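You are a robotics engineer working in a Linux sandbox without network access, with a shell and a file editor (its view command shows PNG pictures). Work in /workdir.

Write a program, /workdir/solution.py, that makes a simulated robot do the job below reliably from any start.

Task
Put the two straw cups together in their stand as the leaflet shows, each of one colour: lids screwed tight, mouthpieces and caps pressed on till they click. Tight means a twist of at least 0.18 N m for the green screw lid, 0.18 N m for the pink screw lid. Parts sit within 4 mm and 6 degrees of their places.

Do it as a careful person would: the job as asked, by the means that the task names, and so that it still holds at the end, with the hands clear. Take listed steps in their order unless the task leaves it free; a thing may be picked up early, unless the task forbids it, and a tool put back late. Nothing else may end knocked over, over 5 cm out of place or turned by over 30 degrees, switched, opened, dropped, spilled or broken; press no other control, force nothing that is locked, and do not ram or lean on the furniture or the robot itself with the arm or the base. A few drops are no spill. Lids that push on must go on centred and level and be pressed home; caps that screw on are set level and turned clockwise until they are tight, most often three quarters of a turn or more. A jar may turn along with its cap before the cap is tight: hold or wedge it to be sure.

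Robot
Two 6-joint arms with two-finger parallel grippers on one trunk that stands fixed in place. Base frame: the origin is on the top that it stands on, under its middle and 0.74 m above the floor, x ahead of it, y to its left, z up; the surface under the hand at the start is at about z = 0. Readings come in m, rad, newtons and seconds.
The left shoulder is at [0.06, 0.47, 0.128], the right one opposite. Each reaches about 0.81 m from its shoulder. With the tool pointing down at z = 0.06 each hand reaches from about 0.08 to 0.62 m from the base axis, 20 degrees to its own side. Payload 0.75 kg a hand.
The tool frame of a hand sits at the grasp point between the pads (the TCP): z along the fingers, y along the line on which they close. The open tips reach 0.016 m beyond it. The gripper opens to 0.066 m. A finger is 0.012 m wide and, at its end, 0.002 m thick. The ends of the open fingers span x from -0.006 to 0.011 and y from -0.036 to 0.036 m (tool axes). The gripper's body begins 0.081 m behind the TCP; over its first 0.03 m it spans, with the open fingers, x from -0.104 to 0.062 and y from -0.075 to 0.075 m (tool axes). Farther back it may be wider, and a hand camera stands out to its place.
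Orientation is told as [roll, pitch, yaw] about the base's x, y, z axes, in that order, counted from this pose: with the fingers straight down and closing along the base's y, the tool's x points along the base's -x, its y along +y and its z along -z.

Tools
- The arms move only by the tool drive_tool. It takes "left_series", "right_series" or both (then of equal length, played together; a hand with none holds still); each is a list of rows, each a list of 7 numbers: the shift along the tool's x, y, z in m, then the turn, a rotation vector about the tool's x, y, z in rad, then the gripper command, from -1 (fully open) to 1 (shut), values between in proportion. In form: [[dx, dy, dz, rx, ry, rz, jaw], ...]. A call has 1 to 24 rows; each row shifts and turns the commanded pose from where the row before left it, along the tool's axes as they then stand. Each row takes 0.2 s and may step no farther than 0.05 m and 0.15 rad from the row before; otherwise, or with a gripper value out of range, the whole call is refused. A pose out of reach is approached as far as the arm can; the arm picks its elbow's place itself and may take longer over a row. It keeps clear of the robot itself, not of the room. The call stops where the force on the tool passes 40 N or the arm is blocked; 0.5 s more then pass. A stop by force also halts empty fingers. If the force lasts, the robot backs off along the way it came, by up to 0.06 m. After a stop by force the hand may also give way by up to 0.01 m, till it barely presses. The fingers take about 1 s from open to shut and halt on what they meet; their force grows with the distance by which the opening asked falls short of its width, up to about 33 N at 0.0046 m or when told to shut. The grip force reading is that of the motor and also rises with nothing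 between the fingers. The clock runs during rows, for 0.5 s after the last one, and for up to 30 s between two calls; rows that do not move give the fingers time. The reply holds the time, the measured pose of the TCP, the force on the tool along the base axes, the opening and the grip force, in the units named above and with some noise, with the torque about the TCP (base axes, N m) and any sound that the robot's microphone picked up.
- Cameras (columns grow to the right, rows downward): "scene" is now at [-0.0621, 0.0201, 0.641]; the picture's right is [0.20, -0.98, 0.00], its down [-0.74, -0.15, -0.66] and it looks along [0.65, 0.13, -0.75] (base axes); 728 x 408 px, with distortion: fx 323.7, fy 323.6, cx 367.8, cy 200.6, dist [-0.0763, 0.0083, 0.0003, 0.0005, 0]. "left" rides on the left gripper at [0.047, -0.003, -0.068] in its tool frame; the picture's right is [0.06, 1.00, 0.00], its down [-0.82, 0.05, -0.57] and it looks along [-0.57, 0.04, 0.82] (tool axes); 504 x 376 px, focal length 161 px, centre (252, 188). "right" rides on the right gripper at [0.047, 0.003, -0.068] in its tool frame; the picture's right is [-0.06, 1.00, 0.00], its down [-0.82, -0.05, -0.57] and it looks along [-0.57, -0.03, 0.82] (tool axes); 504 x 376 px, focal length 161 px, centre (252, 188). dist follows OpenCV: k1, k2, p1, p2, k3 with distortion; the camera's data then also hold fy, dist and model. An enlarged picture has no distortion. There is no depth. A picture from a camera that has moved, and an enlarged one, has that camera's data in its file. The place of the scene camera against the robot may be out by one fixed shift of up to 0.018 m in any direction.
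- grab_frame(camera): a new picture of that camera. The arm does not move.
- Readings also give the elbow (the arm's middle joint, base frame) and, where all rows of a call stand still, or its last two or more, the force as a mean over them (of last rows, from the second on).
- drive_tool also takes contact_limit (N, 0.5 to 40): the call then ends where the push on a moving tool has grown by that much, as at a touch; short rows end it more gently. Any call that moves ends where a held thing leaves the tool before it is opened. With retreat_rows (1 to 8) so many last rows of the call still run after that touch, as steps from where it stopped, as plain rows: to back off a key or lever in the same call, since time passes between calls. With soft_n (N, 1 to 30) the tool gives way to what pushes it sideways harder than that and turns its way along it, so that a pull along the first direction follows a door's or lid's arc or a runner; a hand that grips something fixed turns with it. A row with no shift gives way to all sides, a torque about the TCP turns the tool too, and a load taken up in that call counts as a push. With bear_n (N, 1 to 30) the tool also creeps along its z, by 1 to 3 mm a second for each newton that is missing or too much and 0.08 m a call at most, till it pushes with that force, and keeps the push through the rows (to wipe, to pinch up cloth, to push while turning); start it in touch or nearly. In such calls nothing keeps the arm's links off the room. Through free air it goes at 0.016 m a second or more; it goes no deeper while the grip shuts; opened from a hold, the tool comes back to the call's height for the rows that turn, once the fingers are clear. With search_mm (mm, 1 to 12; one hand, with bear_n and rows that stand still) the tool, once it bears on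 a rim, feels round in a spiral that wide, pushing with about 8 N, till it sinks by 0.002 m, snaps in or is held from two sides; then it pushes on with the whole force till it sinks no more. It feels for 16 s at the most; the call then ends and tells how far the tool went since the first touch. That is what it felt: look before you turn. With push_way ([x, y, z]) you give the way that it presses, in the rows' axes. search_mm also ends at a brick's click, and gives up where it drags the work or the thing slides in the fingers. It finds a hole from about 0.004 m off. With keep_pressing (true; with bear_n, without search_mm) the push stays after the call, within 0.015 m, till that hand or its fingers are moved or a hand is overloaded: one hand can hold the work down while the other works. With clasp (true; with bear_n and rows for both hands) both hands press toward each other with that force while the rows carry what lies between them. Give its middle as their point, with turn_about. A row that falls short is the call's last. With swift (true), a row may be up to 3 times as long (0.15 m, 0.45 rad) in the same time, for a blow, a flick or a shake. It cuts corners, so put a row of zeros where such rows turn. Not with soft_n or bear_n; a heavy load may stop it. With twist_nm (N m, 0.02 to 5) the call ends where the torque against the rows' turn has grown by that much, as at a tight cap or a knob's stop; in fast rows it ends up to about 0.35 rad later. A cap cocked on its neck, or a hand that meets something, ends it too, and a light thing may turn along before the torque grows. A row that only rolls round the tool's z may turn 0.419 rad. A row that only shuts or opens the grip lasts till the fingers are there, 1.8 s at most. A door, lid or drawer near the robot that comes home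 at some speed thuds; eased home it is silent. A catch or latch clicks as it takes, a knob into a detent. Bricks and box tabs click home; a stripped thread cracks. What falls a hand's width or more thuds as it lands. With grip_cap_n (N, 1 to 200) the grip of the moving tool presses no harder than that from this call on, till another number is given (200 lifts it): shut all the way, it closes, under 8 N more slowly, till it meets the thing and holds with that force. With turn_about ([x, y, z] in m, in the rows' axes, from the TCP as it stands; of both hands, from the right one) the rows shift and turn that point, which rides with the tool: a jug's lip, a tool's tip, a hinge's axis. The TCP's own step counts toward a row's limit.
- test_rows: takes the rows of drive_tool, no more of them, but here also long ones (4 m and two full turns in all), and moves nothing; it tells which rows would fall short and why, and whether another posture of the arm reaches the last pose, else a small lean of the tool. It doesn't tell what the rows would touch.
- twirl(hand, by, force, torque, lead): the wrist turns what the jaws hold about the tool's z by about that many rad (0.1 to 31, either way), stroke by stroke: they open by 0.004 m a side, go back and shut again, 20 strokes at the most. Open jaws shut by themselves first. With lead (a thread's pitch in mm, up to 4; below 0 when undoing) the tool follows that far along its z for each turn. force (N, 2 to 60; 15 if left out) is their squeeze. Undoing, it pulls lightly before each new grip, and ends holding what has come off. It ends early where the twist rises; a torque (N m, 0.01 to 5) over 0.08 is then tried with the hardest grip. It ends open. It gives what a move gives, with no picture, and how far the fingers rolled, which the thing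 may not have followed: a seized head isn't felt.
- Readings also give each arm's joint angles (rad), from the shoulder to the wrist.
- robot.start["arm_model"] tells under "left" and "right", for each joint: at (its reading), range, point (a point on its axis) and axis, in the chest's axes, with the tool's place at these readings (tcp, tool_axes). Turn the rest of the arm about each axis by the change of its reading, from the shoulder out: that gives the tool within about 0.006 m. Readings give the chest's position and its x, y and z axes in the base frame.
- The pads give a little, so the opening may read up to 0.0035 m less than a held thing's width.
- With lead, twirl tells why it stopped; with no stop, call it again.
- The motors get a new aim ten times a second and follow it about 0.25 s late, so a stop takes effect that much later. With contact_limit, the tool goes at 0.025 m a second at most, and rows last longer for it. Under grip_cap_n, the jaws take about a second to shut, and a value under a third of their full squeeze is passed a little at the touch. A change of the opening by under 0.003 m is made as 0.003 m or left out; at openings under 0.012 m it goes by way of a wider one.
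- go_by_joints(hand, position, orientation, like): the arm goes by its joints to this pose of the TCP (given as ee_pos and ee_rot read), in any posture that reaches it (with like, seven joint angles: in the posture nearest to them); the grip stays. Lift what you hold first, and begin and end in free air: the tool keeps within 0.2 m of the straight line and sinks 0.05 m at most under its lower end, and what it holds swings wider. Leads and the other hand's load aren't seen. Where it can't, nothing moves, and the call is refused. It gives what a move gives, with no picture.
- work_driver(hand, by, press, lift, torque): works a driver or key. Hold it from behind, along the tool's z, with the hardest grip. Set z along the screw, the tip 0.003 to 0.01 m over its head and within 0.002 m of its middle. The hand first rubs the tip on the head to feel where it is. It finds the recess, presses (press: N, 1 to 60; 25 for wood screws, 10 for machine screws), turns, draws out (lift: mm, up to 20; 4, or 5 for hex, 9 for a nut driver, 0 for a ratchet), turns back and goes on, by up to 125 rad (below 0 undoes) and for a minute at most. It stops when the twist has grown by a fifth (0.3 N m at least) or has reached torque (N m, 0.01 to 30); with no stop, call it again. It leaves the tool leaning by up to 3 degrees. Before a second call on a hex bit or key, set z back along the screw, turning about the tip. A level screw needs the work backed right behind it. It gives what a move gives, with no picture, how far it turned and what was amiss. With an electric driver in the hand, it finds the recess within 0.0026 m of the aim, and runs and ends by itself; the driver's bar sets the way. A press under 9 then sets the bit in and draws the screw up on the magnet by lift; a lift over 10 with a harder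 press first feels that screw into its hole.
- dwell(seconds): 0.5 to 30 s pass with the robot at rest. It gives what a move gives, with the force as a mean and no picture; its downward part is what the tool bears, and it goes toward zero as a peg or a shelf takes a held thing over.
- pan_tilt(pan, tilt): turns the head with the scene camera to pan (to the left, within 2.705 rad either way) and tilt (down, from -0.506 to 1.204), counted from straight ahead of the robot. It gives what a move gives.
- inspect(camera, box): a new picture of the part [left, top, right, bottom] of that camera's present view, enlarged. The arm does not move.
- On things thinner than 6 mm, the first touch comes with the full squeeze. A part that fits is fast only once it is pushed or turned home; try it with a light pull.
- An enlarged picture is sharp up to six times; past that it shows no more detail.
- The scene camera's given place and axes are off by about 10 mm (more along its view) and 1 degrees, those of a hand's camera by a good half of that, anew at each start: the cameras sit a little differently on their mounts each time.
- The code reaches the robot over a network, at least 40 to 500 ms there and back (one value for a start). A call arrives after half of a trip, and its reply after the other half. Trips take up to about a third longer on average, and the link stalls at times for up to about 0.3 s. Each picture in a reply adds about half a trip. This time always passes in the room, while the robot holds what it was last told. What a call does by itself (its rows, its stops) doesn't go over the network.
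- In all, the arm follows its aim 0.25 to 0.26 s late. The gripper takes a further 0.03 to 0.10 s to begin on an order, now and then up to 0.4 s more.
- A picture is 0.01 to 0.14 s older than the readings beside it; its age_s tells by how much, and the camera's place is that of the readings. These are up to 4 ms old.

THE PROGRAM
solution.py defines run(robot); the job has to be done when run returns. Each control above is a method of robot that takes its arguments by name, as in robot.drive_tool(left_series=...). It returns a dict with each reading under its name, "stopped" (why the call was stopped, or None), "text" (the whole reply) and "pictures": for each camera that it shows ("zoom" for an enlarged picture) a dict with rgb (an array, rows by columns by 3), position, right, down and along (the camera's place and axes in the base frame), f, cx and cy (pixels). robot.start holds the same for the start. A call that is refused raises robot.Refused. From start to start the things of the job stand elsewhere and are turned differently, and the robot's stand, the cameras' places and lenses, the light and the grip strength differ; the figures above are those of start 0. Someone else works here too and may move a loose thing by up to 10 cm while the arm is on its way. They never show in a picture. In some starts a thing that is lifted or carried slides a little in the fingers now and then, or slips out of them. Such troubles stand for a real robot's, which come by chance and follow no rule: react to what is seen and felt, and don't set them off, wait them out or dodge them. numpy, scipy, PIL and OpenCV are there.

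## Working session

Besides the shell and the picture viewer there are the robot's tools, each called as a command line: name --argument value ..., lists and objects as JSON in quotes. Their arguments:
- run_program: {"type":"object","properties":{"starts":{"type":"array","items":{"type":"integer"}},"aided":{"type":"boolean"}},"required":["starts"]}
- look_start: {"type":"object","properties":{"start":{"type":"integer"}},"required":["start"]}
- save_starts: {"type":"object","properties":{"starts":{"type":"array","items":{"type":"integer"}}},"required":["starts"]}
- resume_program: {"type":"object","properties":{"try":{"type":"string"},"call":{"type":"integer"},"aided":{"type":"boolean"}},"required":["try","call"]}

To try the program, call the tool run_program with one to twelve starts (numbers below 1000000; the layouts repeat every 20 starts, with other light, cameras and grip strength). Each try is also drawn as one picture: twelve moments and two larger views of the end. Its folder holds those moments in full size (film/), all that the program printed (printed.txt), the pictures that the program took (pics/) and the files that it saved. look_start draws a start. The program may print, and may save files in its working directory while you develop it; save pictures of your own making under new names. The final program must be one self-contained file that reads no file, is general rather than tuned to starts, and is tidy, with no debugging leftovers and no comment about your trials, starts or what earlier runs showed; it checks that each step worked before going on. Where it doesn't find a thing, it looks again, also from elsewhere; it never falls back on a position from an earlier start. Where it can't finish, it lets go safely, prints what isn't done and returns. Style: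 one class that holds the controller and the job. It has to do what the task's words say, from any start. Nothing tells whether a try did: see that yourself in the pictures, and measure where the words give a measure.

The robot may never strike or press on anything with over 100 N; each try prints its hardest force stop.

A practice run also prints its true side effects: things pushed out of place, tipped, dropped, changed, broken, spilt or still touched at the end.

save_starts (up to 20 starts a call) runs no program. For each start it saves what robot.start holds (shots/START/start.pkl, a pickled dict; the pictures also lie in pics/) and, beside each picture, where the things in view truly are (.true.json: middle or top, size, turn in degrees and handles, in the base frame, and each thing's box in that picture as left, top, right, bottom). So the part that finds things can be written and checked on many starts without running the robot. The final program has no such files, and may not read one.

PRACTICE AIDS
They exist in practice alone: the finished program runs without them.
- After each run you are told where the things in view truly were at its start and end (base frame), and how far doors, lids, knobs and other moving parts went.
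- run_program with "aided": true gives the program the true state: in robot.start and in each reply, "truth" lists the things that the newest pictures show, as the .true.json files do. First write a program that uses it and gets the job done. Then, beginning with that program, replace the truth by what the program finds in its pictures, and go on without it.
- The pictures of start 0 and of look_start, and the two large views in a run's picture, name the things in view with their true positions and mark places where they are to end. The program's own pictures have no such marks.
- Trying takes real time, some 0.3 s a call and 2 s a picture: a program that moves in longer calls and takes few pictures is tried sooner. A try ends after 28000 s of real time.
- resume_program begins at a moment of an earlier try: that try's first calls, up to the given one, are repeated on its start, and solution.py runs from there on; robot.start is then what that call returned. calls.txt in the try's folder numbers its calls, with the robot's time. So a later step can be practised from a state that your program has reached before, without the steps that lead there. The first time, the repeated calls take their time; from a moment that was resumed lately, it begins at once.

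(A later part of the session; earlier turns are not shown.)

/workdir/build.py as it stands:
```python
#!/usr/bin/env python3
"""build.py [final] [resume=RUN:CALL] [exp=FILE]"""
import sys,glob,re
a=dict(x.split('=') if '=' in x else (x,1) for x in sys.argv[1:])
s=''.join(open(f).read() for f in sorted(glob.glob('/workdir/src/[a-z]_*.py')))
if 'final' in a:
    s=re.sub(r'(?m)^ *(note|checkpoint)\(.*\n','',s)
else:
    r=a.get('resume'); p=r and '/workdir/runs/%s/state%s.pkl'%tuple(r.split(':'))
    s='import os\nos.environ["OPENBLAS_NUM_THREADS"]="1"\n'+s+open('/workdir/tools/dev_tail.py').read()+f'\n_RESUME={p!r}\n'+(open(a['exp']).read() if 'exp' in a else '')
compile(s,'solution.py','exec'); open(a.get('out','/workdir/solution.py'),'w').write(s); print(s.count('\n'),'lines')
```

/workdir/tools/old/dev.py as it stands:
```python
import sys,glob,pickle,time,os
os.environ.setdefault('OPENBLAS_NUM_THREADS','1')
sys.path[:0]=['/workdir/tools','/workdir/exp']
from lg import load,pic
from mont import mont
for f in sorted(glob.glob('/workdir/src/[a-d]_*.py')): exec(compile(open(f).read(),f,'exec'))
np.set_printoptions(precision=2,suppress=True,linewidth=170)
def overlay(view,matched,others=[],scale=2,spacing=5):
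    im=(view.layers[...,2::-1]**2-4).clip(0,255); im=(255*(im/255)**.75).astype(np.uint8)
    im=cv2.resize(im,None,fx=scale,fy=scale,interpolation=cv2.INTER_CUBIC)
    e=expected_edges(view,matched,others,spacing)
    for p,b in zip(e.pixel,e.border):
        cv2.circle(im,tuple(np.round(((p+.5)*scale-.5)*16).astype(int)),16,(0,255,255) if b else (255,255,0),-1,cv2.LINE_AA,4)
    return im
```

run_program --starts '[310,311,312,313,314,315,316,317,318,319]' --aided true

```text
start 310: the program ran to its end; ended at 1157 s after 931 calls; force stops 0; side effects: none; picture: runs/049_start310/film.png
truly, at the start (base frame, m): green cup middle [0.235, -0.005, 0.055], turned 27.0 degrees; green handle ring middle [0.497, 0.288, 0.024], turned -35.0 degrees; green valve straw middle [0.373, 0.125, 0.027], turned 15.0 degrees; pink cup middle [0.232, -0.246, 0.055], turned 167.0 degrees; pink handle ring middle [0.438, -0.335, 0.039], turned -90.0 degrees; pink valve straw middle [0.203, -0.137, 0.057], turned -26.0 degrees; green screw lid middle [0.105, 0.09, 0.014], turned -69.0 degrees; green mouthpiece middle [0.261, -0.081, 0.017], turned -155.0 degrees; green dust cap middle [0.27, 0.146, 0.031], turned -40.0 degrees; pink screw lid middle [0.275, -0.34, 0.023], turned -90.0 degrees; pink mouthpiece middle [0.207, -0.355, 0.008], turned 154.0 degrees; pink dust cap middle [0.523, -0.353, 0.022], turned 156.0 degrees; white cup stand middle [0.36, -0.05, 0.024], turned -90.0 degrees; straw cup board middle [0.36, -0.05, 0.044], turned -90.0 degrees; straw cup leaflet middle [0.627, -0.072, 0.133], turned -92.0 degrees
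truly, at the end (base frame, m): green cup middle [0.361, 0.019, 0.065], turned 39.0 degrees; green handle ring middle [0.361, 0.018, 0.074], turned -91.0 degrees; pink cup middle [0.36, -0.118, 0.065], turned 165.0 degrees; pink handle ring middle [0.36, -0.118, 0.074], turned -89.0 degrees; green screw lid middle [0.361, 0.019, 0.111], turned 140.0 degrees; green dust cap middle [0.361, 0.019, 0.145], turned 90.0 degrees; pink screw lid middle [0.359, -0.118, 0.111], turned 110.0 degrees; pink dust cap middle [0.359, -0.118, 0.145], turned -78.0 degrees; yellow t-shirt middle [0.335, 0.568, 0.032], its own corners (two of the hem, then the upper outer ends) [[0.34, 0.489, 0.001], [0.332, 0.561, 0.001], [0.434, 0.617, 0.001], [0.259, 0.513, 0.001]], the middle of its top edge [0.358, 0.652, 0.005], 21% lying open

start 311: the program ran to its end; ended at 1143 s after 871 calls; force stops 0; side effects: none; picture: runs/049_start311/film.png
truly, at the start (base frame, m): green cup middle [0.26, 0.138, 0.055], turned -4.0 degrees; green handle ring middle [0.532, 0.299, 0.024], turned -80.0 degrees; green valve straw middle [0.198, 0.012, 0.057], turned -4.0 degrees; pink cup middle [0.103, -0.045, 0.046], turned 116.0 degrees; pink handle ring middle [0.438, -0.285, 0.039], turned -90.0 degrees; pink valve straw middle [0.452, -0.053, 0.027], turned 43.0 degrees; green screw lid middle [0.381, 0.336, 0.023], turned -78.0 degrees; green mouthpiece middle [0.181, 0.189, 0.008], turned -66.0 degrees; green dust cap middle [0.456, 0.118, 0.031], turned 37.0 degrees; pink screw lid middle [0.275, -0.29, 0.023], turned -90.0 degrees; pink mouthpiece middle [0.19, 0.258, 0.008], turned 0.0 degrees; pink dust cap middle [0.191, -0.257, 0.022], turned -31.0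 degrees; white cup stand middle [0.36, 0.0, 0.024], turned -90.0 degrees; straw cup board middle [0.36, 0.0, 0.044], turned -90.0 degrees; straw cup leaflet middle [0.641, -0.006, 0.133], turned -89.0 degrees; yellow t-shirt middle [0.336, 0.618, 0.032], its own corners (two of the hem, then the upper outer ends) [[0.34, 0.539, 0.001], [0.332, 0.611, 0.001], [0.434, 0.667, 0.001], [0.259, 0.563, 0.001]], the middle of its top edge [0.359, 0.702, 0.005], 21% lying open
truly, at the end (base frame, m): green cup middle [0.358, 0.068, 0.065], turned 0.0 degrees; green handle ring middle [0.36, 0.068, 0.074], turned -90.0 degrees; green valve straw middle [0.358, 0.069, 0.088], turned 18.0 degrees; pink cup middle [0.358, -0.068, 0.065], turned 84.0 degrees; pink handle ring middle [0.357, -0.068, 0.074], turned -90.0 degrees; green screw lid middle [0.358, 0.068, 0.111], turned 70.0 degrees; green mouthpiece middle [0.358, 0.069, 0.146], turned 22.0 degrees; green dust cap middle [0.358, 0.068, 0.145], turned -177.0 degrees; pink screw lid middle [0.358, -0.068, 0.111], turned 93.0 degrees; pink mouthpiece middle [0.358, -0.068, 0.146], turned 34.0 degrees; pink dust cap middle [0.358, -0.068, 0.145], turned -101.0 degrees; yellow t-shirt middle [0.336, 0.618, 0.032], its own corners (two of the hem, then the upper outer ends) [[0.34, 0.539, 0.001], [0.332, 0.611, 0.001], [0.434, 0.667, 0.001], [0.259, 0.563, 0.001]], the middle of its top edge [0.359, 0.702, 0.005], 21% lying open

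start 312: the program ran to its end; ended at 1140 s after 884 calls; force stops 0; side effects: none; picture: runs/049_start312/film.png
truly, at the start (base frame, m): green cup middle [0.351, 0.23, 0.055], turned 63.0 degrees; green handle ring middle [0.495, 0.425, 0.016], turned -6.0 degrees; green valve straw middle [0.196, 0.304, 0.057], turned 53.0 degrees; pink cup middle [0.464, 0.094, 0.055], turned 93.0 degrees; pink handle ring middle [0.438, -0.235, 0.039], turned -90.0 degrees; pink valve straw middle [0.37, -0.116, 0.027], turned 29.0 degrees; green screw lid middle [0.306, 0.329, 0.023], turned -45.0 degrees; green mouthpiece middle [0.188, 0.119, 0.008], turned 10.0 degrees; green dust cap middle [0.263, 0.062, 0.031], turned 13.0 degrees; pink screw lid middle [0.275, -0.24, 0.023], turned -90.0 degrees; pink mouthpiece middle [0.185, 0.193, 0.008], turned -28.0 degrees; pink dust cap middle [0.523, -0.244, 0.022], turned -12.0 degrees; white cup stand middle [0.36, 0.05, 0.024], turned -90.0 degrees; straw cup board middle [0.36, 0.05, 0.044], turned -90.0 degrees; straw cup leaflet middle [0.641, 0.063, 0.133], turned -91.0 degrees
truly, at the end (base frame, m): green cup middle [0.36, 0.118, 0.065], turned 53.0 degrees; green handle ring middle [0.36, 0.118, 0.074], turned -90.0 degrees; pink cup middle [0.359, -0.019, 0.065], turned 79.0 degrees; pink handle ring middle [0.359, -0.019, 0.074], turned -90.0 degrees; green screw lid middle [0.36, 0.118, 0.111], turned 112.0 degrees; green dust cap middle [0.36, 0.118, 0.145], turned 34.0 degrees; pink screw lid middle [0.359, -0.019, 0.111], turned 95.0 degrees; pink dust cap middle [0.359, -0.019, 0.145], turned -81.0 degrees; yellow t-shirt middle [0.335, 0.668, 0.032], its own corners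 (two of the hem, then the upper outer ends) [[0.34, 0.589, 0.001], [0.332, 0.661, 0.001], [0.434, 0.717, 0.001], [0.259, 0.613, 0.001]], the middle of its top edge [0.358, 0.752, 0.005], 21% lying open

start 313: the program ran to its end; ended at 1080 s after 899 calls; force stops 0; side effects: none; picture: runs/049_start313/film.png
truly, at the start (base frame, m): green cup middle [0.078, 0.113, 0.046], turned 124.0 degrees; green handle ring middle [0.348, 0.317, 0.022], turned -125.0 degrees; green valve straw middle [0.164, 0.013, 0.057], turned -90.0 degrees; pink cup middle [0.283, -0.445, 0.046], turned -78.0 degrees; pink handle ring middle [0.388, -0.335, 0.039], turned -90.0 degrees; pink valve straw middle [0.44, -0.085, 0.027], turned -93.0 degrees; green screw lid middle [0.316, 0.189, 0.023], turned 103.0 degrees; green dust cap middle [0.143, -0.106, 0.022], turned 180.0 degrees; pink screw lid middle [0.225, -0.34, 0.023], turned -90.0 degrees; pink mouthpiece middle [0.201, 0.172, 0.017], turned 74.0 degrees; pink dust cap middle [0.309, -0.335, 0.031], turned 3.0 degrees; white cup stand middle [0.31, -0.05, 0.024], turned -90.0 degrees; straw cup board middle [0.31, -0.05, 0.044], turned -90.0 degrees; straw cup leaflet middle [0.588, -0.066, 0.133], turned -89.0 degrees
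truly, at the end (base frame, m): green cup middle [0.309, 0.02, 0.065], turned 150.0 degrees; green handle ring middle [0.311, 0.02, 0.074], turned -90.0 degrees; pink cup middle [0.31, -0.119, 0.065], turned -30.0 degrees; pink handle ring middle [0.308, -0.119, 0.074], turned -90.0 degrees; green screw lid middle [0.309, 0.02, 0.111], turned 6.0 degrees; green dust cap middle [0.309, 0.02, 0.145], turned -90.0 degrees; pink screw lid middle [0.31, -0.119, 0.111], turned 98.0 degrees; pink mouthpiece middle [0.31, -0.119, 0.146], turned 55.0 degrees; pink dust cap middle [0.31, -0.119, 0.145], turned -23.0 degrees; yellow t-shirt middle [0.285, 0.568, 0.032], its own corners (two of the hem, then the upper outer ends) [[0.29, 0.489, 0.001], [0.282, 0.561, 0.001], [0.384, 0.617, 0.001], [0.209, 0.513, 0.001]], the middle of its top edge [0.308, 0.652, 0.005], 21% lying open

start 314: the program ran to its end; ended at 1119 s after 864 calls; force stops 0; side effects: none; picture: runs/049_start314/film.png
truly, at the start (base frame, m): green cup middle [0.482, 0.229, 0.055], turned -19.0 degrees; green handle ring middle [0.442, 0.38, 0.019], turned -57.0 degrees; green valve straw middle [0.221, 0.007, 0.021], turned 89.0 degrees; pink cup middle [0.329, -0.202, 0.055], turned 66.0 degrees; pink handle ring middle [0.438, -0.285, 0.039], turned -90.0 degrees; pink valve straw middle [0.219, -0.045, 0.024], turned 84.0 degrees; green screw lid middle [0.123, 0.271, 0.014], turned 159.0 degrees; green mouthpiece middle [0.257, 0.125, 0.017], turned 5.0 degrees; green dust cap middle [0.179, 0.157, 0.022], turned -7.0 degrees; pink screw lid middle [0.275, -0.29, 0.023], turned -90.0 degrees; pink mouthpiece middle [0.282, -0.042, 0.017], turned -163.0 degrees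; pink dust cap middle [0.19, -0.326, 0.022], turned -102.0 degrees; white cup stand middle [0.36, 0.0, 0.024], turned -90.0 degrees; straw cup board middle [0.36, 0.0, 0.044], turned -90.0 degrees; straw cup leaflet middle [0.635, 0.0, 0.133], turned -90.0 degrees
truly, at the end (base frame, m): green cup middle [0.36, 0.069, 0.065], turned -35.0 degrees; green handle ring middle [0.36, 0.069, 0.074], turned -91.0 degrees; pink cup middle [0.359, -0.067, 0.065], turned 79.0 degrees; pink handle ring middle [0.359, -0.067, 0.074], turned -90.0 degrees; green screw lid middle [0.36, 0.069, 0.111], turned -9.0 degrees; green dust cap middle [0.36, 0.069, 0.145], turned 29.0 degrees; pink screw lid middle [0.359, -0.067, 0.111], turned 97.0 degrees; pink dust cap middle [0.359, -0.067, 0.145], turned -62.0 degrees; yellow t-shirt middle [0.335, 0.618, 0.032], its own corners (two of the hem, then the upper outer ends) [[0.34, 0.539, 0.001], [0.332, 0.611, 0.001], [0.434, 0.667, 0.001], [0.259, 0.563, 0.001]], the middle of its top edge [0.358, 0.702, 0.005], 21% lying open

start 315: the program ran to its end; ended at 1195 s after 881 calls; force stops 0; side effects: none; picture: runs/049_start315/film.png
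truly, at the start (base frame, m): green cup middle [0.203, 0.204, 0.055], turned 87.0 degrees; green handle ring middle [0.318, 0.435, 0.019], turned 128.0 degrees; green valve straw middle [0.448, 0.136, 0.024], turned -126.0 degrees; pink cup middle [0.21, -0.086, 0.055], turned 83.0 degrees; pink handle ring middle [0.388, -0.235, 0.039], turned -90.0 degrees; pink valve straw middle [0.445, 0.045, 0.024], turned -57.0 degrees; green screw lid middle [0.125, 0.182, 0.014], turned -179.0 degrees; green mouthpiece middle [0.329, -0.143, 0.017], turned 14.0 degrees; green dust cap middle [0.475, 0.306, 0.022], turned -70.0 degrees; pink screw lid middle [0.225, -0.24, 0.023], turned -90.0 degrees; pink mouthpiece middle [0.33, -0.302, 0.017], turned 167.0 degrees; pink dust cap middle [0.139, -0.188, 0.022], turned -84.0 degrees; white cup stand middle [0.31, 0.05, 0.024], turned -90.0 degrees; straw cup board middle [0.31, 0.05, 0.044], turned -90.0 degrees; straw cup leaflet middle [0.585, 0.05, 0.133], turned -90.0 degrees
truly, at the end (base frame, m): green cup middle [0.309, 0.119, 0.065], turned 95.0 degrees; green handle ring middle [0.309, 0.119, 0.074], turned 89.0 degrees; pink cup middle [0.309, -0.018, 0.065], turned 73.0 degrees; pink handle ring middle [0.309, -0.017, 0.074], turned -91.0 degrees; green screw lid middle [0.309, 0.119, 0.111], turned 19.0 degrees; green dust cap middle [0.309, 0.119, 0.145], turned -165.0 degrees; pink screw lid middle [0.309, -0.018, 0.111], turned -4.0 degrees; pink dust cap middle [0.308, -0.018, 0.145], turned -54.0 degrees; yellow t-shirt middle [0.286, 0.668, 0.032], its own corners (two of the hem, then the upper outer ends) [[0.29, 0.589, 0.001], [0.282, 0.661, 0.001], [0.384, 0.717, 0.001], [0.209, 0.613, 0.001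]], the middle of its top edge [0.309, 0.752, 0.005], 21% lying open

start 316: the program ran to its end; ended at 1091 s after 886 calls; force stops 0; side effects: none; picture: runs/049_start316/film.png
truly, at the start (base frame, m): green cup middle [0.25, 0.222, 0.055], turned -49.0 degrees; green handle ring middle [0.326, 0.423, 0.028], turned -70.0 degrees; green valve straw middle [0.463, 0.196, 0.018], turned -32.0 degrees; pink cup middle [0.536, -0.215, 0.046], turned 14.0 degrees; pink handle ring middle [0.388, -0.235, 0.039], turned -90.0 degrees; pink valve straw middle [0.192, -0.329, 0.057], turned -161.0 degrees; green screw lid middle [0.116, 0.288, 0.014], turned -105.0 degrees; green mouthpiece middle [0.451, 0.126, 0.012], turned -46.0 degrees; green dust cap middle [0.468, 0.384, 0.025], turned 30.0 degrees; pink screw lid middle [0.225, -0.24, 0.023], turned -90.0 degrees; pink mouthpiece middle [0.161, 0.046, 0.011], turned 146.0 degrees; pink dust cap middle [0.233, 0.069, 0.031], turned 6.0 degrees; white cup stand middle [0.31, 0.05, 0.024], turned -90.0 degrees; straw cup board middle [0.31, 0.05, 0.044], turned -90.0 degrees; straw cup leaflet middle [0.585, 0.05, 0.133], turned -90.0 degrees
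truly, at the end (base frame, m): green cup middle [0.309, 0.118, 0.065], turned -53.0 degrees; green handle ring middle [0.309, 0.118, 0.074], turned -90.0 degrees; pink cup middle [0.309, -0.02, 0.065], turned 70.0 degrees; pink handle ring middle [0.309, -0.019, 0.074], turned -90.0 degrees; green screw lid middle [0.309, 0.118, 0.111], turned 89.0 degrees; green dust cap middle [0.309, 0.118, 0.145], turned 33.0 degrees; pink screw lid middle [0.309, -0.02, 0.111], turned 79.0 degrees; pink dust cap middle [0.309, -0.02, 0.145], turned -109.0 degrees; yellow t-shirt middle [0.286, 0.668, 0.032], its own corners (two of the hem, then the upper outer ends) [[0.29, 0.589, 0.001], [0.282, 0.661, 0.001], [0.384, 0.717, 0.001], [0.209, 0.613, 0.001]], the middle of its top edge [0.309, 0.752, 0.005], 21% lying open

start 317: the program ran to its end; ended at 1083 s after 904 calls; force stops 0; side effects: none; picture: runs/049_start317/film.png
truly, at the start (base frame, m): green cup middle [0.298, 0.218, 0.055], turned -116.0 degrees; green handle ring middle [0.367, 0.437, 0.019], turned 36.0 degrees; green valve straw middle [0.459, 0.165, 0.018], turned -16.0 degrees; pink cup middle [0.193, -0.089, 0.055], turned -110.0 degrees; pink handle ring middle [0.388, -0.235, 0.039], turned -90.0 degrees; pink valve straw middle [0.41, 0.018, 0.027], turned -48.0 degrees; green screw lid middle [0.075, 0.234, 0.014], turned -8.0 degrees; green mouthpiece middle [0.301, -0.135, 0.017], turned -11.0 degrees; green dust cap middle [0.131, 0.32, 0.022], turned 170.0 degrees; pink screw lid middle [0.225, -0.24, 0.023], turned -90.0 degrees; pink mouthpiece middle [0.263, 0.29, 0.017], turned -65.0 degrees; pink dust cap middle [0.146, -0.286, 0.022], turned -9.0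 degrees; white cup stand middle [0.31, 0.05, 0.024], turned -90.0 degrees; straw cup board middle [0.31, 0.05, 0.044], turned -90.0 degrees; straw cup leaflet middle [0.594, 0.031, 0.133], turned -90.0 degrees
truly, at the end (base frame, m): green cup middle [0.309, 0.12, 0.065], turned -125.0 degrees; green handle ring middle [0.31, 0.12, 0.074], turned -89.0 degrees; pink cup middle [0.309, -0.018, 0.065], turned -113.0 degrees; pink handle ring middle [0.308, -0.018, 0.074], turned -91.0 degrees; green screw lid middle [0.309, 0.12, 0.111], turned -161.0 degrees; green dust cap middle [0.309, 0.12, 0.145], turned 98.0 degrees; pink screw lid middle [0.309, -0.018, 0.111], turned 81.0 degrees; pink dust cap middle [0.309, -0.018, 0.145], turned -103.0 degrees; yellow t-shirt middle [0.285, 0.668, 0.032], its own corners (two of the hem, then the upper outer ends) [[0.29, 0.589, 0.001], [0.282, 0.661, 0.001], [0.384, 0.717, 0.001], [0.209, 0.613, 0.001]], the middle of its top edge [0.308, 0.752, 0.005], 21% lying open

start 318: the program ran to its end; ended at 1319 s after 992 calls; force stops 0; side effects: none; picture: runs/049_start318/film.png
truly, at the start (base frame, m): green cup middle [0.278, 0.218, 0.055], turned -102.0 degrees; green handle ring middle [0.509, 0.381, 0.024], turned -72.0 degrees; green valve straw middle [0.509, 0.231, 0.021], turned -90.0 degrees; pink cup middle [0.092, -0.042, 0.046], turned -89.0 degrees; pink handle ring middle [0.438, -0.235, 0.039], turned -90.0 degrees; pink valve straw middle [0.383, -0.127, 0.027], turned 123.0 degrees; green screw lid middle [0.233, 0.325, 0.023], turned 154.0 degrees; green mouthpiece middle [0.182, -0.084, 0.008], turned 99.0 degrees; green dust cap middle [0.24, 0.131, 0.031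], turned -76.0 degrees; pink screw lid middle [0.275, -0.24, 0.023], turned -90.0 degrees; pink mouthpiece middle [0.205, -0.044, 0.008], turned -69.0 degrees; pink dust cap middle [0.175, -0.246, 0.022], turned 141.0 degrees; white cup stand middle [0.36, 0.05, 0.024], turned -90.0 degrees; straw cup board middle [0.36, 0.05, 0.044], turned -90.0 degrees; straw cup leaflet middle [0.639, 0.068, 0.133], turned -91.0 degrees
truly, at the end (base frame, m): green cup middle [0.36, 0.117, 0.065], turned -104.0 degrees; green handle ring middle [0.36, 0.117, 0.074], turned -90.0 degrees; pink cup middle [0.358, -0.018, 0.065], turned -114.0 degrees; pink handle ring middle [0.358, -0.018, 0.074], turned -90.0 degrees; green screw lid middle [0.36, 0.117, 0.111], turned -36.0 degrees; green dust cap middle [0.36, 0.117, 0.145], turned 101.0 degrees; pink screw lid middle [0.358, -0.018, 0.111], turned 95.0 degrees; pink dust cap middle [0.358, -0.018, 0.145], turned -91.0 degrees; yellow t-shirt middle [0.335, 0.668, 0.032], its own corners (two of the hem, then the upper outer ends) [[0.34, 0.589, 0.001], [0.332, 0.661, 0.001], [0.434, 0.717, 0.001], [0.259, 0.613, 0.001]], the middle of its top edge [0.358, 0.752, 0.005], 21% lying open

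start 319: the program ran to its end; ended at 1093 s after 893 calls; force stops 0; side effects: none; picture: runs/049_start319/film.png
truly, at the start (base frame, m): green cup middle [0.088, 0.261, 0.029], turned 94.0 degrees; green handle ring middle [0.388, 0.335, 0.039], turned -90.0 degrees; green valve straw middle [0.409, 0.099, 0.027], turned 130.0 degrees; pink cup middle [0.314, -0.123, 0.055], turned -110.0 degrees; pink handle ring middle [0.388, -0.235, 0.039], turned -90.0 degrees; pink valve straw middle [0.168, -0.017, 0.057], turned -159.0 degrees; green screw lid middle [0.253, 0.217, 0.023], turned 18.0 degrees; green mouthpiece middle [0.182, 0.171, 0.017], turned -135.0 degrees; green dust cap middle [0.287, 0.342, 0.031], turned 174.0 degrees; pink screw lid middle [0.225, -0.24, 0.023], turned -90.0 degrees; pink mouthpiece middle [0.438, -0.05, 0.017], turned -113.0 degrees; pink dust cap middle [0.43, 0.017, 0.031], turned 138.0 degrees; white cup stand middle [0.31, 0.05, 0.024], turned -90.0 degrees; straw cup board middle [0.31, 0.05, 0.044], turned -90.0 degrees; straw cup leaflet middle [0.585, 0.05, 0.133], turned -90.0 degrees
truly, at the end (base frame, m): green cup middle [0.309, 0.119, 0.065], turned -125.0 degrees; green handle ring middle [0.309, 0.119, 0.074], turned -89.0 degrees; pink cup middle [0.309, -0.018, 0.065], turned -99.0 degrees; pink handle ring middle [0.31, -0.018, 0.074], turned -90.0 degrees; green screw lid middle [0.309, 0.119, 0.111], turned 175.0 degrees; green dust cap middle [0.309, 0.119, 0.145], turned 55.0 degrees; pink screw lid middle [0.309, -0.018, 0.111], turned 1.0 degrees; pink mouthpiece middle [0.309, -0.019, 0.147], turned -107.0 degrees; pink dust cap middle [0.309, -0.018, 0.145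], turned 33.0 degrees; yellow t-shirt middle [0.286, 0.668, 0.032], its own corners (two of the hem, then the upper outer ends) [[0.29, 0.589, 0.001], [0.282, 0.661, 0.001], [0.384, 0.717, 0.001], [0.209, 0.613, 0.001]], the middle of its top edge [0.309, 0.752, 0.005], 21% lying open
```

```bash
cd /workdir && python3 tools/end.py 'runs/049_*' 2>&1 | tail -60; for d in runs/049_*; do echo $d; cat $d/printed.txt | tail -3; done
```

```text
runs/049_start310
runs/049_start311
runs/049_start312
runs/049_start313
runs/049_start314
runs/049_start315
runs/049_start316
runs/049_start317
runs/049_start318
runs/049_start319
```

```bash
cd /workdir && cat tools/end.py | head -40; python3 tools/end.py '049_*' 2>&1 | tail -60
```

```text
from dev import *
"""end.py RUNGLOB: verdict from the logged truth (aided) and the troubles noted"""
Z={CUP:65,RING:74,STRAW:88,LID:111,MOUTHPIECE:146,CAP:145}
import re
for d in sorted(glob.glob('/workdir/runs/'+sys.argv[1]),key=lambda s:int(s.split('start')[1])):
    run=os.path.basename(d); last={}; t=0
    f=open(d+'/log.pkl','rb')
    while True:
        try: n,k,r=pickle.load(f)
        except Exception: break
        t=r.get('time',t)
        for x in r.get('truth',[]): last[x['name']]=x
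    bad=[]
    if last:
        s=last['white cup stand']; a=(s['yaw']+90)*DEG; ys=[]
        for c,sg in zip(COLOURS,(1,-1)):
            p=np.array(s['centre'][:2])/MM+68*sg*np.array([-np.sin(a),np.cos(a)])*np.sign(np.cos(a))
            for kd in KINDS:
                x=last[f'{c} {kd}']; e=np.array(x['centre'])/MM-np.r_[p,Z[kd]]
                if norm(e[:2])>3 or abs(e[2])>1.01 or x['tilt']>3: bad.append(f"{c[0]}.{kd.split()[-1][:5]}{e.round().astype(int)}t{x['tilt']}")
            ys.append((last[f'{c} {RING}']['yaw']-s['yaw']+90)%180-90)
        print(run,'t',t,'yaw',ys,'OK' if not bad else 'BAD '+' '.join(bad))
    else: print(run,'t',t)
    for l in open(d+'/notes.txt'):
        if re.search('TROUBLE|CRASH|DROP|UNSCREW|thud|crack|STOPOVER|put down',l): print('    ',re.sub(' +',' ',l.strip())[:110])
049_start310 t 1155.2 yaw [-1.0, 1.0] OK
     [267 o58] plan green valve straw left 4.98 1.20 1.32 inf tilt 27.18 100.00 (STOPOVER [0.16 0.02 0. ] 75.00) 7.
     [282 o61] put down green valve straw [160.68 -44.23 29.48]
049_start311 t 1140.9 yaw [0.0, 0.0] OK
049_start312 t 1137.5 yaw [0.0, 0.0] OK
049_start313 t 1079.0 yaw [0.0, 0.0] OK
     [594 o135] plan green mouthpiece left 6.06 1.20 1.67 inf tilt 20.02 90.00 (STOPOVER [0.12 0.09 0.01] 90.00) 38
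     [603 o138] put down green mouthpiece [128.14 78.15 22.04]
049_start314 t 1116.8 yaw [-1.0, 0.0] OK
049_start315 t 1192.5 yaw [-1.0, -1.0] OK
049_start316 t 1088.9 yaw [0.0, 0.0] OK
049_start317 t 1081.6 yaw [1.0, -1.0] OK
049_start318 t 1316.1 yaw [0.0, 0.0] OK
     [281 o63] HEARD thud
     [281 o63] TROUBLE the green valve straw has slipped out
     [286 o64] plan green valve straw left 5.28 1.20 1.45 inf tilt 25.64 110.00 (STOPOVER [0.15 0.1 0. ] 75.00) 7.0
     [296 o67] put down green valve straw [148.45 37.45 28.34]
     [349 o82] plan pink valve straw right 5.77 1.60 2.27 inf tilt 2.94 80.00 (STOPOVER [0.15 0.1 0. ] 75.00) 7.00 
     [365 o85] put down pink valve straw [144.44 60.85 24.57]
     [388 o88] TROUBLE something is in the way to the pink valve straw
049_start319 t 1091.7 yaw [1.0, 0.0] OK
```

```bash
cd /workdir && cp -r src src_049 && ./build.py final && python3 tools/lint.py; wc solution.py; sed -n 1,300p solution.py
```

```text
1984 lines
unused def __init__
lift_for unused {'self'}
strain unused {'self'}
[]
  1984  12954 103744 solution.py
"""Assembles the green and the pink straw cup in their stand.

The parts are found by fitting their shapes to the edges in the cameras' pictures. The same
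fit tells where each hand truly is and how a part sits in its fingers, so every grasp and every
insertion is aimed by sight, and every step is checked before the next one begins.
"""
from contextlib import suppress
from functools import cache
from itertools import chain, product
from types import SimpleNamespace as Record

import cv2
import numpy as np
from numpy.linalg import inv as inverse
from scipy.linalg import block_diag
from scipy.spatial import ConvexHull

MM = 1e-3
DEG = np.pi / 180
EX, EY, EZ = np.eye(3)


# ---------------------------------------------------------------------------- poses

def rot(vector):
    return cv2.Rodrigues(np.asarray(vector, float).reshape(3, 1))[0]


def rotvec(R):
    """Rotation vector of a matrix, exact for small angles too."""
    skew = np.array([R[2, 1] - R[1, 2], R[0, 2] - R[2, 0], R[1, 0] - R[0, 1]]) / 2
    sine, cosine = np.linalg.norm(skew), (np.trace(R[:3, :3]) - 1) / 2
    if sine > 1e-4:
        return skew * np.arctan2(sine, cosine) / sine
    return skew if cosine > 0 else cv2.Rodrigues(np.ascontiguousarray(R[:3, :3]))[0].ravel()


def about(axis, angles):
    """Rotation matrices about one axis, for any array of angles."""
    angles, cross = np.asarray(angles, float)[..., None, None], np.cross(np.eye(3), axis)
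    return np.eye(3) + np.sin(angles) * cross + (1 - np.cos(angles)) * (cross @ cross)


def pose(R=np.eye(3), p=(0, 0, 0)):
    T = np.zeros(np.broadcast_shapes(np.shape(R)[:-2], np.shape(p)[:-1]) + (4, 4))
    T[..., :3, :3], T[..., :3, 3], T[..., 3, 3] = R, p, 1
    return T


def apply(T, points):
    return np.asarray(points) @ T[:3, :3].T + T[:3, 3]


def apply_each(Ts, points):
    return points @ Ts[:, :3, :3].swapaxes(1, 2) + Ts[:, None, :3, 3]


def nudged(T, shift=(0, 0, 0), turn=(0, 0, 0)):
    """T shifted and turned about its own origin, along the base axes."""
    return pose(rot(turn) @ T[:3, :3], T[:3, 3] + shift)


def difference(A, B):
    """The shift and the turn that nudge B into A."""
    return np.r_[A[:3, 3] - B[:3, 3], rotvec(A[:3, :3] @ B[:3, :3].T)]


def norm(v):
    return np.sqrt(np.sum(np.square(v), axis=-1))


def unit(v):
    return v / np.maximum(norm(v), 1e-12)[..., None]


def swing(a, b):
    """The smallest rotation that turns direction a into b."""
    axis = np.cross(a, b)
    if norm(axis) < 1e-9:
        axis = np.cross(a, EX if abs(a[0]) < 0.9 else EY) * 1e-10
    return rot(unit(axis) * np.arctan2(norm(axis), np.dot(a, b)))


def tilt_of(T):
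    return np.arccos(np.clip(T[2, 2], -1, 1))


# ---------------------------------------------------------------------------- shapes

def lathe(profile, frame=None):
    """A solid of revolution; the profile lists (radius, height) in mm, anticlockwise."""
    return Record(profile=np.array(profile, float) * MM, frame=pose() if frame is None else frame)


def rod(a, b, radius):
    a, b = np.array(a, float), np.array(b, float)
    length = norm(b - a)
    return lathe([(0, 0), (radius, 0), (radius, length), (0, length)],
                 pose(swing(EZ, unit(b - a)), a * MM))


def block(corners):
    """The convex solid around the corners (mm), with its faces and its edges."""
    corners = np.array(corners, float) * MM
    hull = ConvexHull(corners)
    edges = [np.r_[corners[np.delete(face, k)].ravel(), hull.equations[i, :3], hull.equations[j, :3]]
             for i, face in enumerate(hull.simplices) for k, j in enumerate(hull.neighbors[i])
             if i < j and hull.equations[i, :3] @ hull.equations[j, :3] < 0.99]
    return Record(corners=corners, planes=np.unique(hull.equations.round(8), axis=0),
                  edges=np.array(edges))


def box(xs, ys, zs):
    return block([(x, y, z) for x in xs for y in ys for z in zs])


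def shape(*solids):
    """Joins solids to the tables that the renderer and the collision test work on."""
    lathes = [s for s in solids if hasattr(s, "profile")]
    blocks = [s for s in solids if hasattr(s, "planes")]
    cones, circles, pieces = [], [], [b.corners for b in blocks]
    bounds = [(pose(p=(p.min(0) + p.max(0)) / 2), np.ptp(p, axis=0) / 2) for p in pieces]
    skin = list(pieces)
    spokes = about(EZ, np.arange(20) * np.pi / 10)[:, :, 0]
    for solid in lathes:
        place = np.r_[solid.frame[:3, 3], solid.frame[:3, 2]]
        start, end = solid.profile, np.roll(solid.profile, -1, axis=0)
        normals = unit((end - start)[:, ::-1] * (1, -1))
        see_through = start[:, 0].min() > 0.7 * start[:, 0].max()
        if see_through:
            cuts = apply(solid.frame, spokes[:, None] * start[:, :1] + EZ * start[:, 1:])
            pieces += list(np.concatenate([cuts, np.roll(cuts, 1, axis=0)], 1))
        for a, b, before, normal in zip(start, end, np.roll(normals, 1, axis=0), normals):
            if a[0] > 0 or b[0] > 0:
                cones.append(np.r_[place, a, b + (0, 1e-5 * (a[1] == b[1])), normal])
            if a[0] > 0:
                circles.append(np.r_[place, solid.frame[:3, 0], a, before, normal])
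            if normal[0] > 0:
                hoops = [apply(solid.frame, spokes * r + EZ * z)
                         for r, z in np.linspace(a, b, 2 + int(norm(b - a) / 0.015))]
                pieces += [] if see_through else [np.vstack([hoops[0], hoops[-1]])]
                skin.append(np.vstack(hoops)[::1 if a[0] > 0.015 else 5])
                bounds.append((solid.frame @ pose(p=EZ * (a[1] + b[1]) / 2),
                               (max(a[0], b[0]), np.inf, (b[1] - a[1]) / 2)))
    points = np.vstack(pieces)
    centre = (points.min(0) + points.max(0)) / 2
    return Record(blocks=blocks, cones=np.reshape(cones, (-1, 12)), circles=np.reshape(circles, (-1, 15)),
                  points=points, splits=np.cumsum([len(p) for p in pieces])[:-1], skin=np.vstack(skin),
                  frames=np.array([T for T, _ in bounds]), halves=np.array([h for _, h in bounds]),
                  centre=centre, radius=norm(points - centre).max() * 1.02, core=solids[0])


def thing(name, form, T, colour=None, carrier=None):
    return Record(name=name, shape=form, pose=T, colour=colour, carrier=carrier, squash=0)


def without(things, *left_out):
    return [item for item in things if not any(item is other for other in left_out)]


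def squashed(item):
    """The thing's pose, narrowed as far as it gives between the fingers."""
    if not item.squash:
        return item.pose
    hand = item.carrier.pose
    return hand @ np.diag([1, 1 - item.squash, 1, 1]) @ inverse(hand) @ item.pose


def middle_of(item):
    return apply(item.pose, item.shape.centre)


def clearance(points, radii, things, limit=0.03):
    """How far each ball keeps from the things, up to limit; hollow things count as solid."""
    frames = np.concatenate([item.pose @ item.shape.frames for item in things])
    halves = np.concatenate([item.shape.halves for item in things])
    flat = np.ascontiguousarray(points.reshape(-1, 3).T, np.float32)
    radii = np.broadcast_to(radii, points.shape[:-1]).ravel()
    result = np.full(len(radii), limit)
    if not len(radii):
        return result.reshape(points.shape[:-1])
    low, high = flat - radii.astype(np.float32), flat + radii.astype(np.float32)
    lowest, highest = low.min(1), high.max(1)
    for T, half in zip(frames, halves):
        is_round = np.isinf(half[1])
        extent = np.abs(T[:3, :3]) @ (half[[0, 0, 2]] if is_round else half) + limit
        start, end = np.float32(T[:3, 3] - extent), np.float32(T[:3, 3] + extent)
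        if np.any(start > highest) or np.any(end < lowest):
            continue
        near = np.flatnonzero(np.all((high > start[:, None]) & (low < end[:, None]), 0))
        local = np.abs((flat[:, near].T - T[:3, 3]) @ T[:3, :3])
        if is_round:
            local[:, 0] = np.hypot(local[:, 0], local[:, 1])
        local -= half
        distance = norm(np.maximum(local, 0)) + np.minimum(local.max(1), 0)
        result[near] = np.minimum(result[near], distance - radii[near])
    return result.reshape(points.shape[:-1])


# ---------------------------------------------------------------------------- the kit, in mm

def handle_ring():
    solids = [lathe([(27.9, 0), (32.5, 0), (32.5, 6), (26.7, 6), (26.7, 1.5)])]
    bend = [(31, 3), (47.5, 3), (53.2, 0.2), (55.8, -7.1), (56.8, -25.9), (46.7, -37.5)]
    for side in (1, -1):
        path = np.array([(side * x, 0, z) for x, z in bend], float)
        solids += [rod(a, b + unit(b - a) * 0.8, 3.5) for a, b in zip(path, path[1:])]
    return shape(*solids)


COLOURS = ("green", "pink")
CUP, RING, STRAW, LID, MOUTHPIECE, CAP = KINDS = (
    "cup", "handle ring", "valve straw", "screw lid", "mouthpiece", "dust cap")
PUSH_FITS = MOUTHPIECE, CAP
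SHAPES = {
    CUP: shape(lathe([(0, 0), (24.6, 0), (26.6, 2), (29.8, 72), (26, 72), (26, 92), (23.6, 92), (23.6, 3),
                      (0, 3)])),
    RING: handle_ring(),
    STRAW: shape(lathe([(2.5, 0), (3.5, 0), (3.5, 76), (22, 76), (22.8, 79.7), (25.2, 79.7), (25.2, 81.8),
                        (4.9, 81.8), (4.95, 113), (4.6, 114), (2.7, 114)])),
    LID: shape(lathe([(27, 0), (29.8, 0), (29.8, 18.8), (18.9, 18.8), (18.9, 26.8), (6.5, 26.8), (6.5, 16.3),
                      (27, 16.3)])),
    MOUTHPIECE: shape(lathe([(6.4, 0), (8.5, 0), (8.5, 17.8), (4.8, 24.1), (4.1, 38), (2.6, 38), (2.6, 16),
                             (6.4, 16)])),
    CAP: shape(lathe([(20.6, 0), (22.2, 0), (22, 39.3), (19.8, 48.7), (14, 54.9), (0, 54.9), (0, 53),
                      (20.3, 41)])),
}
RESTING_TILTS = {CUP: (0, 87, 180), RING: (0, 53, 180), STRAW: (0, 75, 123), LID: (0, 90, 180),
                 MOUTHPIECE: (0, 90), CAP: (0, 90, 180)}
STOPOVER_TILTS = {CUP: (0, 87), RING: (53, 80), STRAW: (75,), LID: (0, 90), MOUTHPIECE: (0, 90), CAP: (0, 90)}


def joint(mate, mouth, height, home, entry, rise, squeeze, give):
    """How a part goes on its mate, in mm.

    mouth is the height on the mate at which they meet, height that at which the part comes to rest
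    and home that at which it is fast. entry and rise tell how far above its rest the part begins to
    fit closely and is wholly clear. squeeze is the grip's force in newtons, give the part's softness.
    """
    return Record(mate=mate, mouth=mouth * MM, height=height * MM, travel=(height - home) * MM, entry=entry * MM,
                  rise=rise * MM, squeeze=squeeze, give=give)


JOINTS = {
    CUP: joint("socket", 20, 0, 0, 20, 45, 17, 0.005),
    RING: joint(CUP, 92, 72, 72, 20, 75, 22, 1e-9),
    STRAW: joint(CUP, 92, 12.4, 12.4, 3, 98, 12, 0.03),
    LID: joint(CUP, 92, 85.3, 79.2, 26, 48, 20, 0.002),
    MOUTHPIECE: joint(STRAW, 114, 100, 95, 14, 34, 11, 0.03),
    CAP: joint(LID, 26.8, 20.6, 19.2, 6.2, 64, 17, 0.01),
}
PITCH, THREAD = 4 * MM, 3 * np.pi
TIGHT = 0.235  # N m: the 0.18 that are asked for, and a margin for the wrist's friction
TWIST_NOISE = 0.135  # N m by which a single reading has to pass that
# Where the fingertips bear on a part to fasten it, in mm: the height on the part and their gap.
BEARINGS = {LID: (18.8, 50), MOUTHPIECE: (23.5, 10.5), CAP: (55, 12)}

BOARD = shape(box((-135, 135), (-359.5, 359.5), (0, 9)))
BED = shape(box((-135, 135), (-359.5, 359.5), (-100, 9)), box((-45.4, 45.4), (-114, 114), (-100, 19)))
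PLATE = shape(box((-45.4, 45.4), (-114, 114), (11.3, 19)))
SOCKET = shape(lathe([(28.2, 0), (34, 0), (34, 20), (30.2, 20), (28.2, 18)]))
RING_POST = shape(lathe([(0, 9), (31, 9), (31, 55), (24.5, 55), (24.5, 58), (0, 58)]))
STRAW_POST = shape(lathe([(5.5, 9), (16.9, 9), (16.9, 87), (5.5, 87)]))
PIN = shape(rod((0, 0, 9), (0, 0, 16.3), 3.9))
LEAFLET = shape(box((0, 2), (-210, 210), (0, 297)))
PRINT = shape(box((0, 2), (-210, 210), (45, 297)))
TABLE = shape(box((-2000, 2000), (-2000, 2000), (-500, 0)))
WALLS = shape(box((387, 900), (-2000, 2000), (0, 2000)), box((-2000, 2000), (-1300, -735), (140, 2000)),
              box((-2000, 2000), (-1300, -772), (0, 140)))
MAST = shape(rod((0, 0, 0), (0, 0, 15), 54), box((-38, 38), (-38, 38), (0, 55)), rod((0, 0, 0), (-90, 0, 450), 24))


def fixtures_on(board, colours):
    """The board with its posts and the stand; colours names the left and the right socket's."""
    def fixed(name, form, colour, *place):
        return thing(name, form, board.pose @ pose(p=np.array(place) * MM), colour, board)

    things = [fixed("board", BOARD, "wood", 0, 0, 0), fixed("plate", PLATE, "white", 0, 0, 0)]
    for side, colour in zip((1, -1), colours):
        things += [fixed("socket", SOCKET, colour, 0, 68 * side, 19),
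                   fixed("ring post", RING_POST, "wood", 78, 285.3 * side, 0),
                   fixed("straw post", STRAW_POST, "wood", 85, 175.1 * side, 0),
                   fixed("pin", PIN, "wood", -100, 65 * side, 0)]
    return things


# ---------------------------------------------------------------------------- vision

def camera_pose(picture):
    u, _, vt = np.linalg.svd(np.c_[picture["right"], picture["down"], picture["along"]])
    return pose(u @ vt, picture["position"])


def colour_maps(image):
    """How green and how pink each pixel is, from 0 to 1; wood and greys are neither."""
    logs = cv2.log(image + 10)
    red, blue = logs[..., 0] - logs[..., 1], logs[..., 2] - logs[..., 1]
    magenta = 0.85 * red + 0.52 * blue
    green = np.minimum(-magenta - 0.12, 1.5 * (-red - 0.02)) / 0.16
    pink = np.minimum(magenta - 0.12, blue + 0.30) / 0.12
```

```bash
cd /workdir && cp solution.py final_v2.py && grep -nE "note\(|checkpoint|truth|open\(|pickle|start [0-9]|trial run|TODO" solution.py; grep -c "^class " solution.py; awk 'length>120' solution.py | wc -l
```

```text
1
0
```

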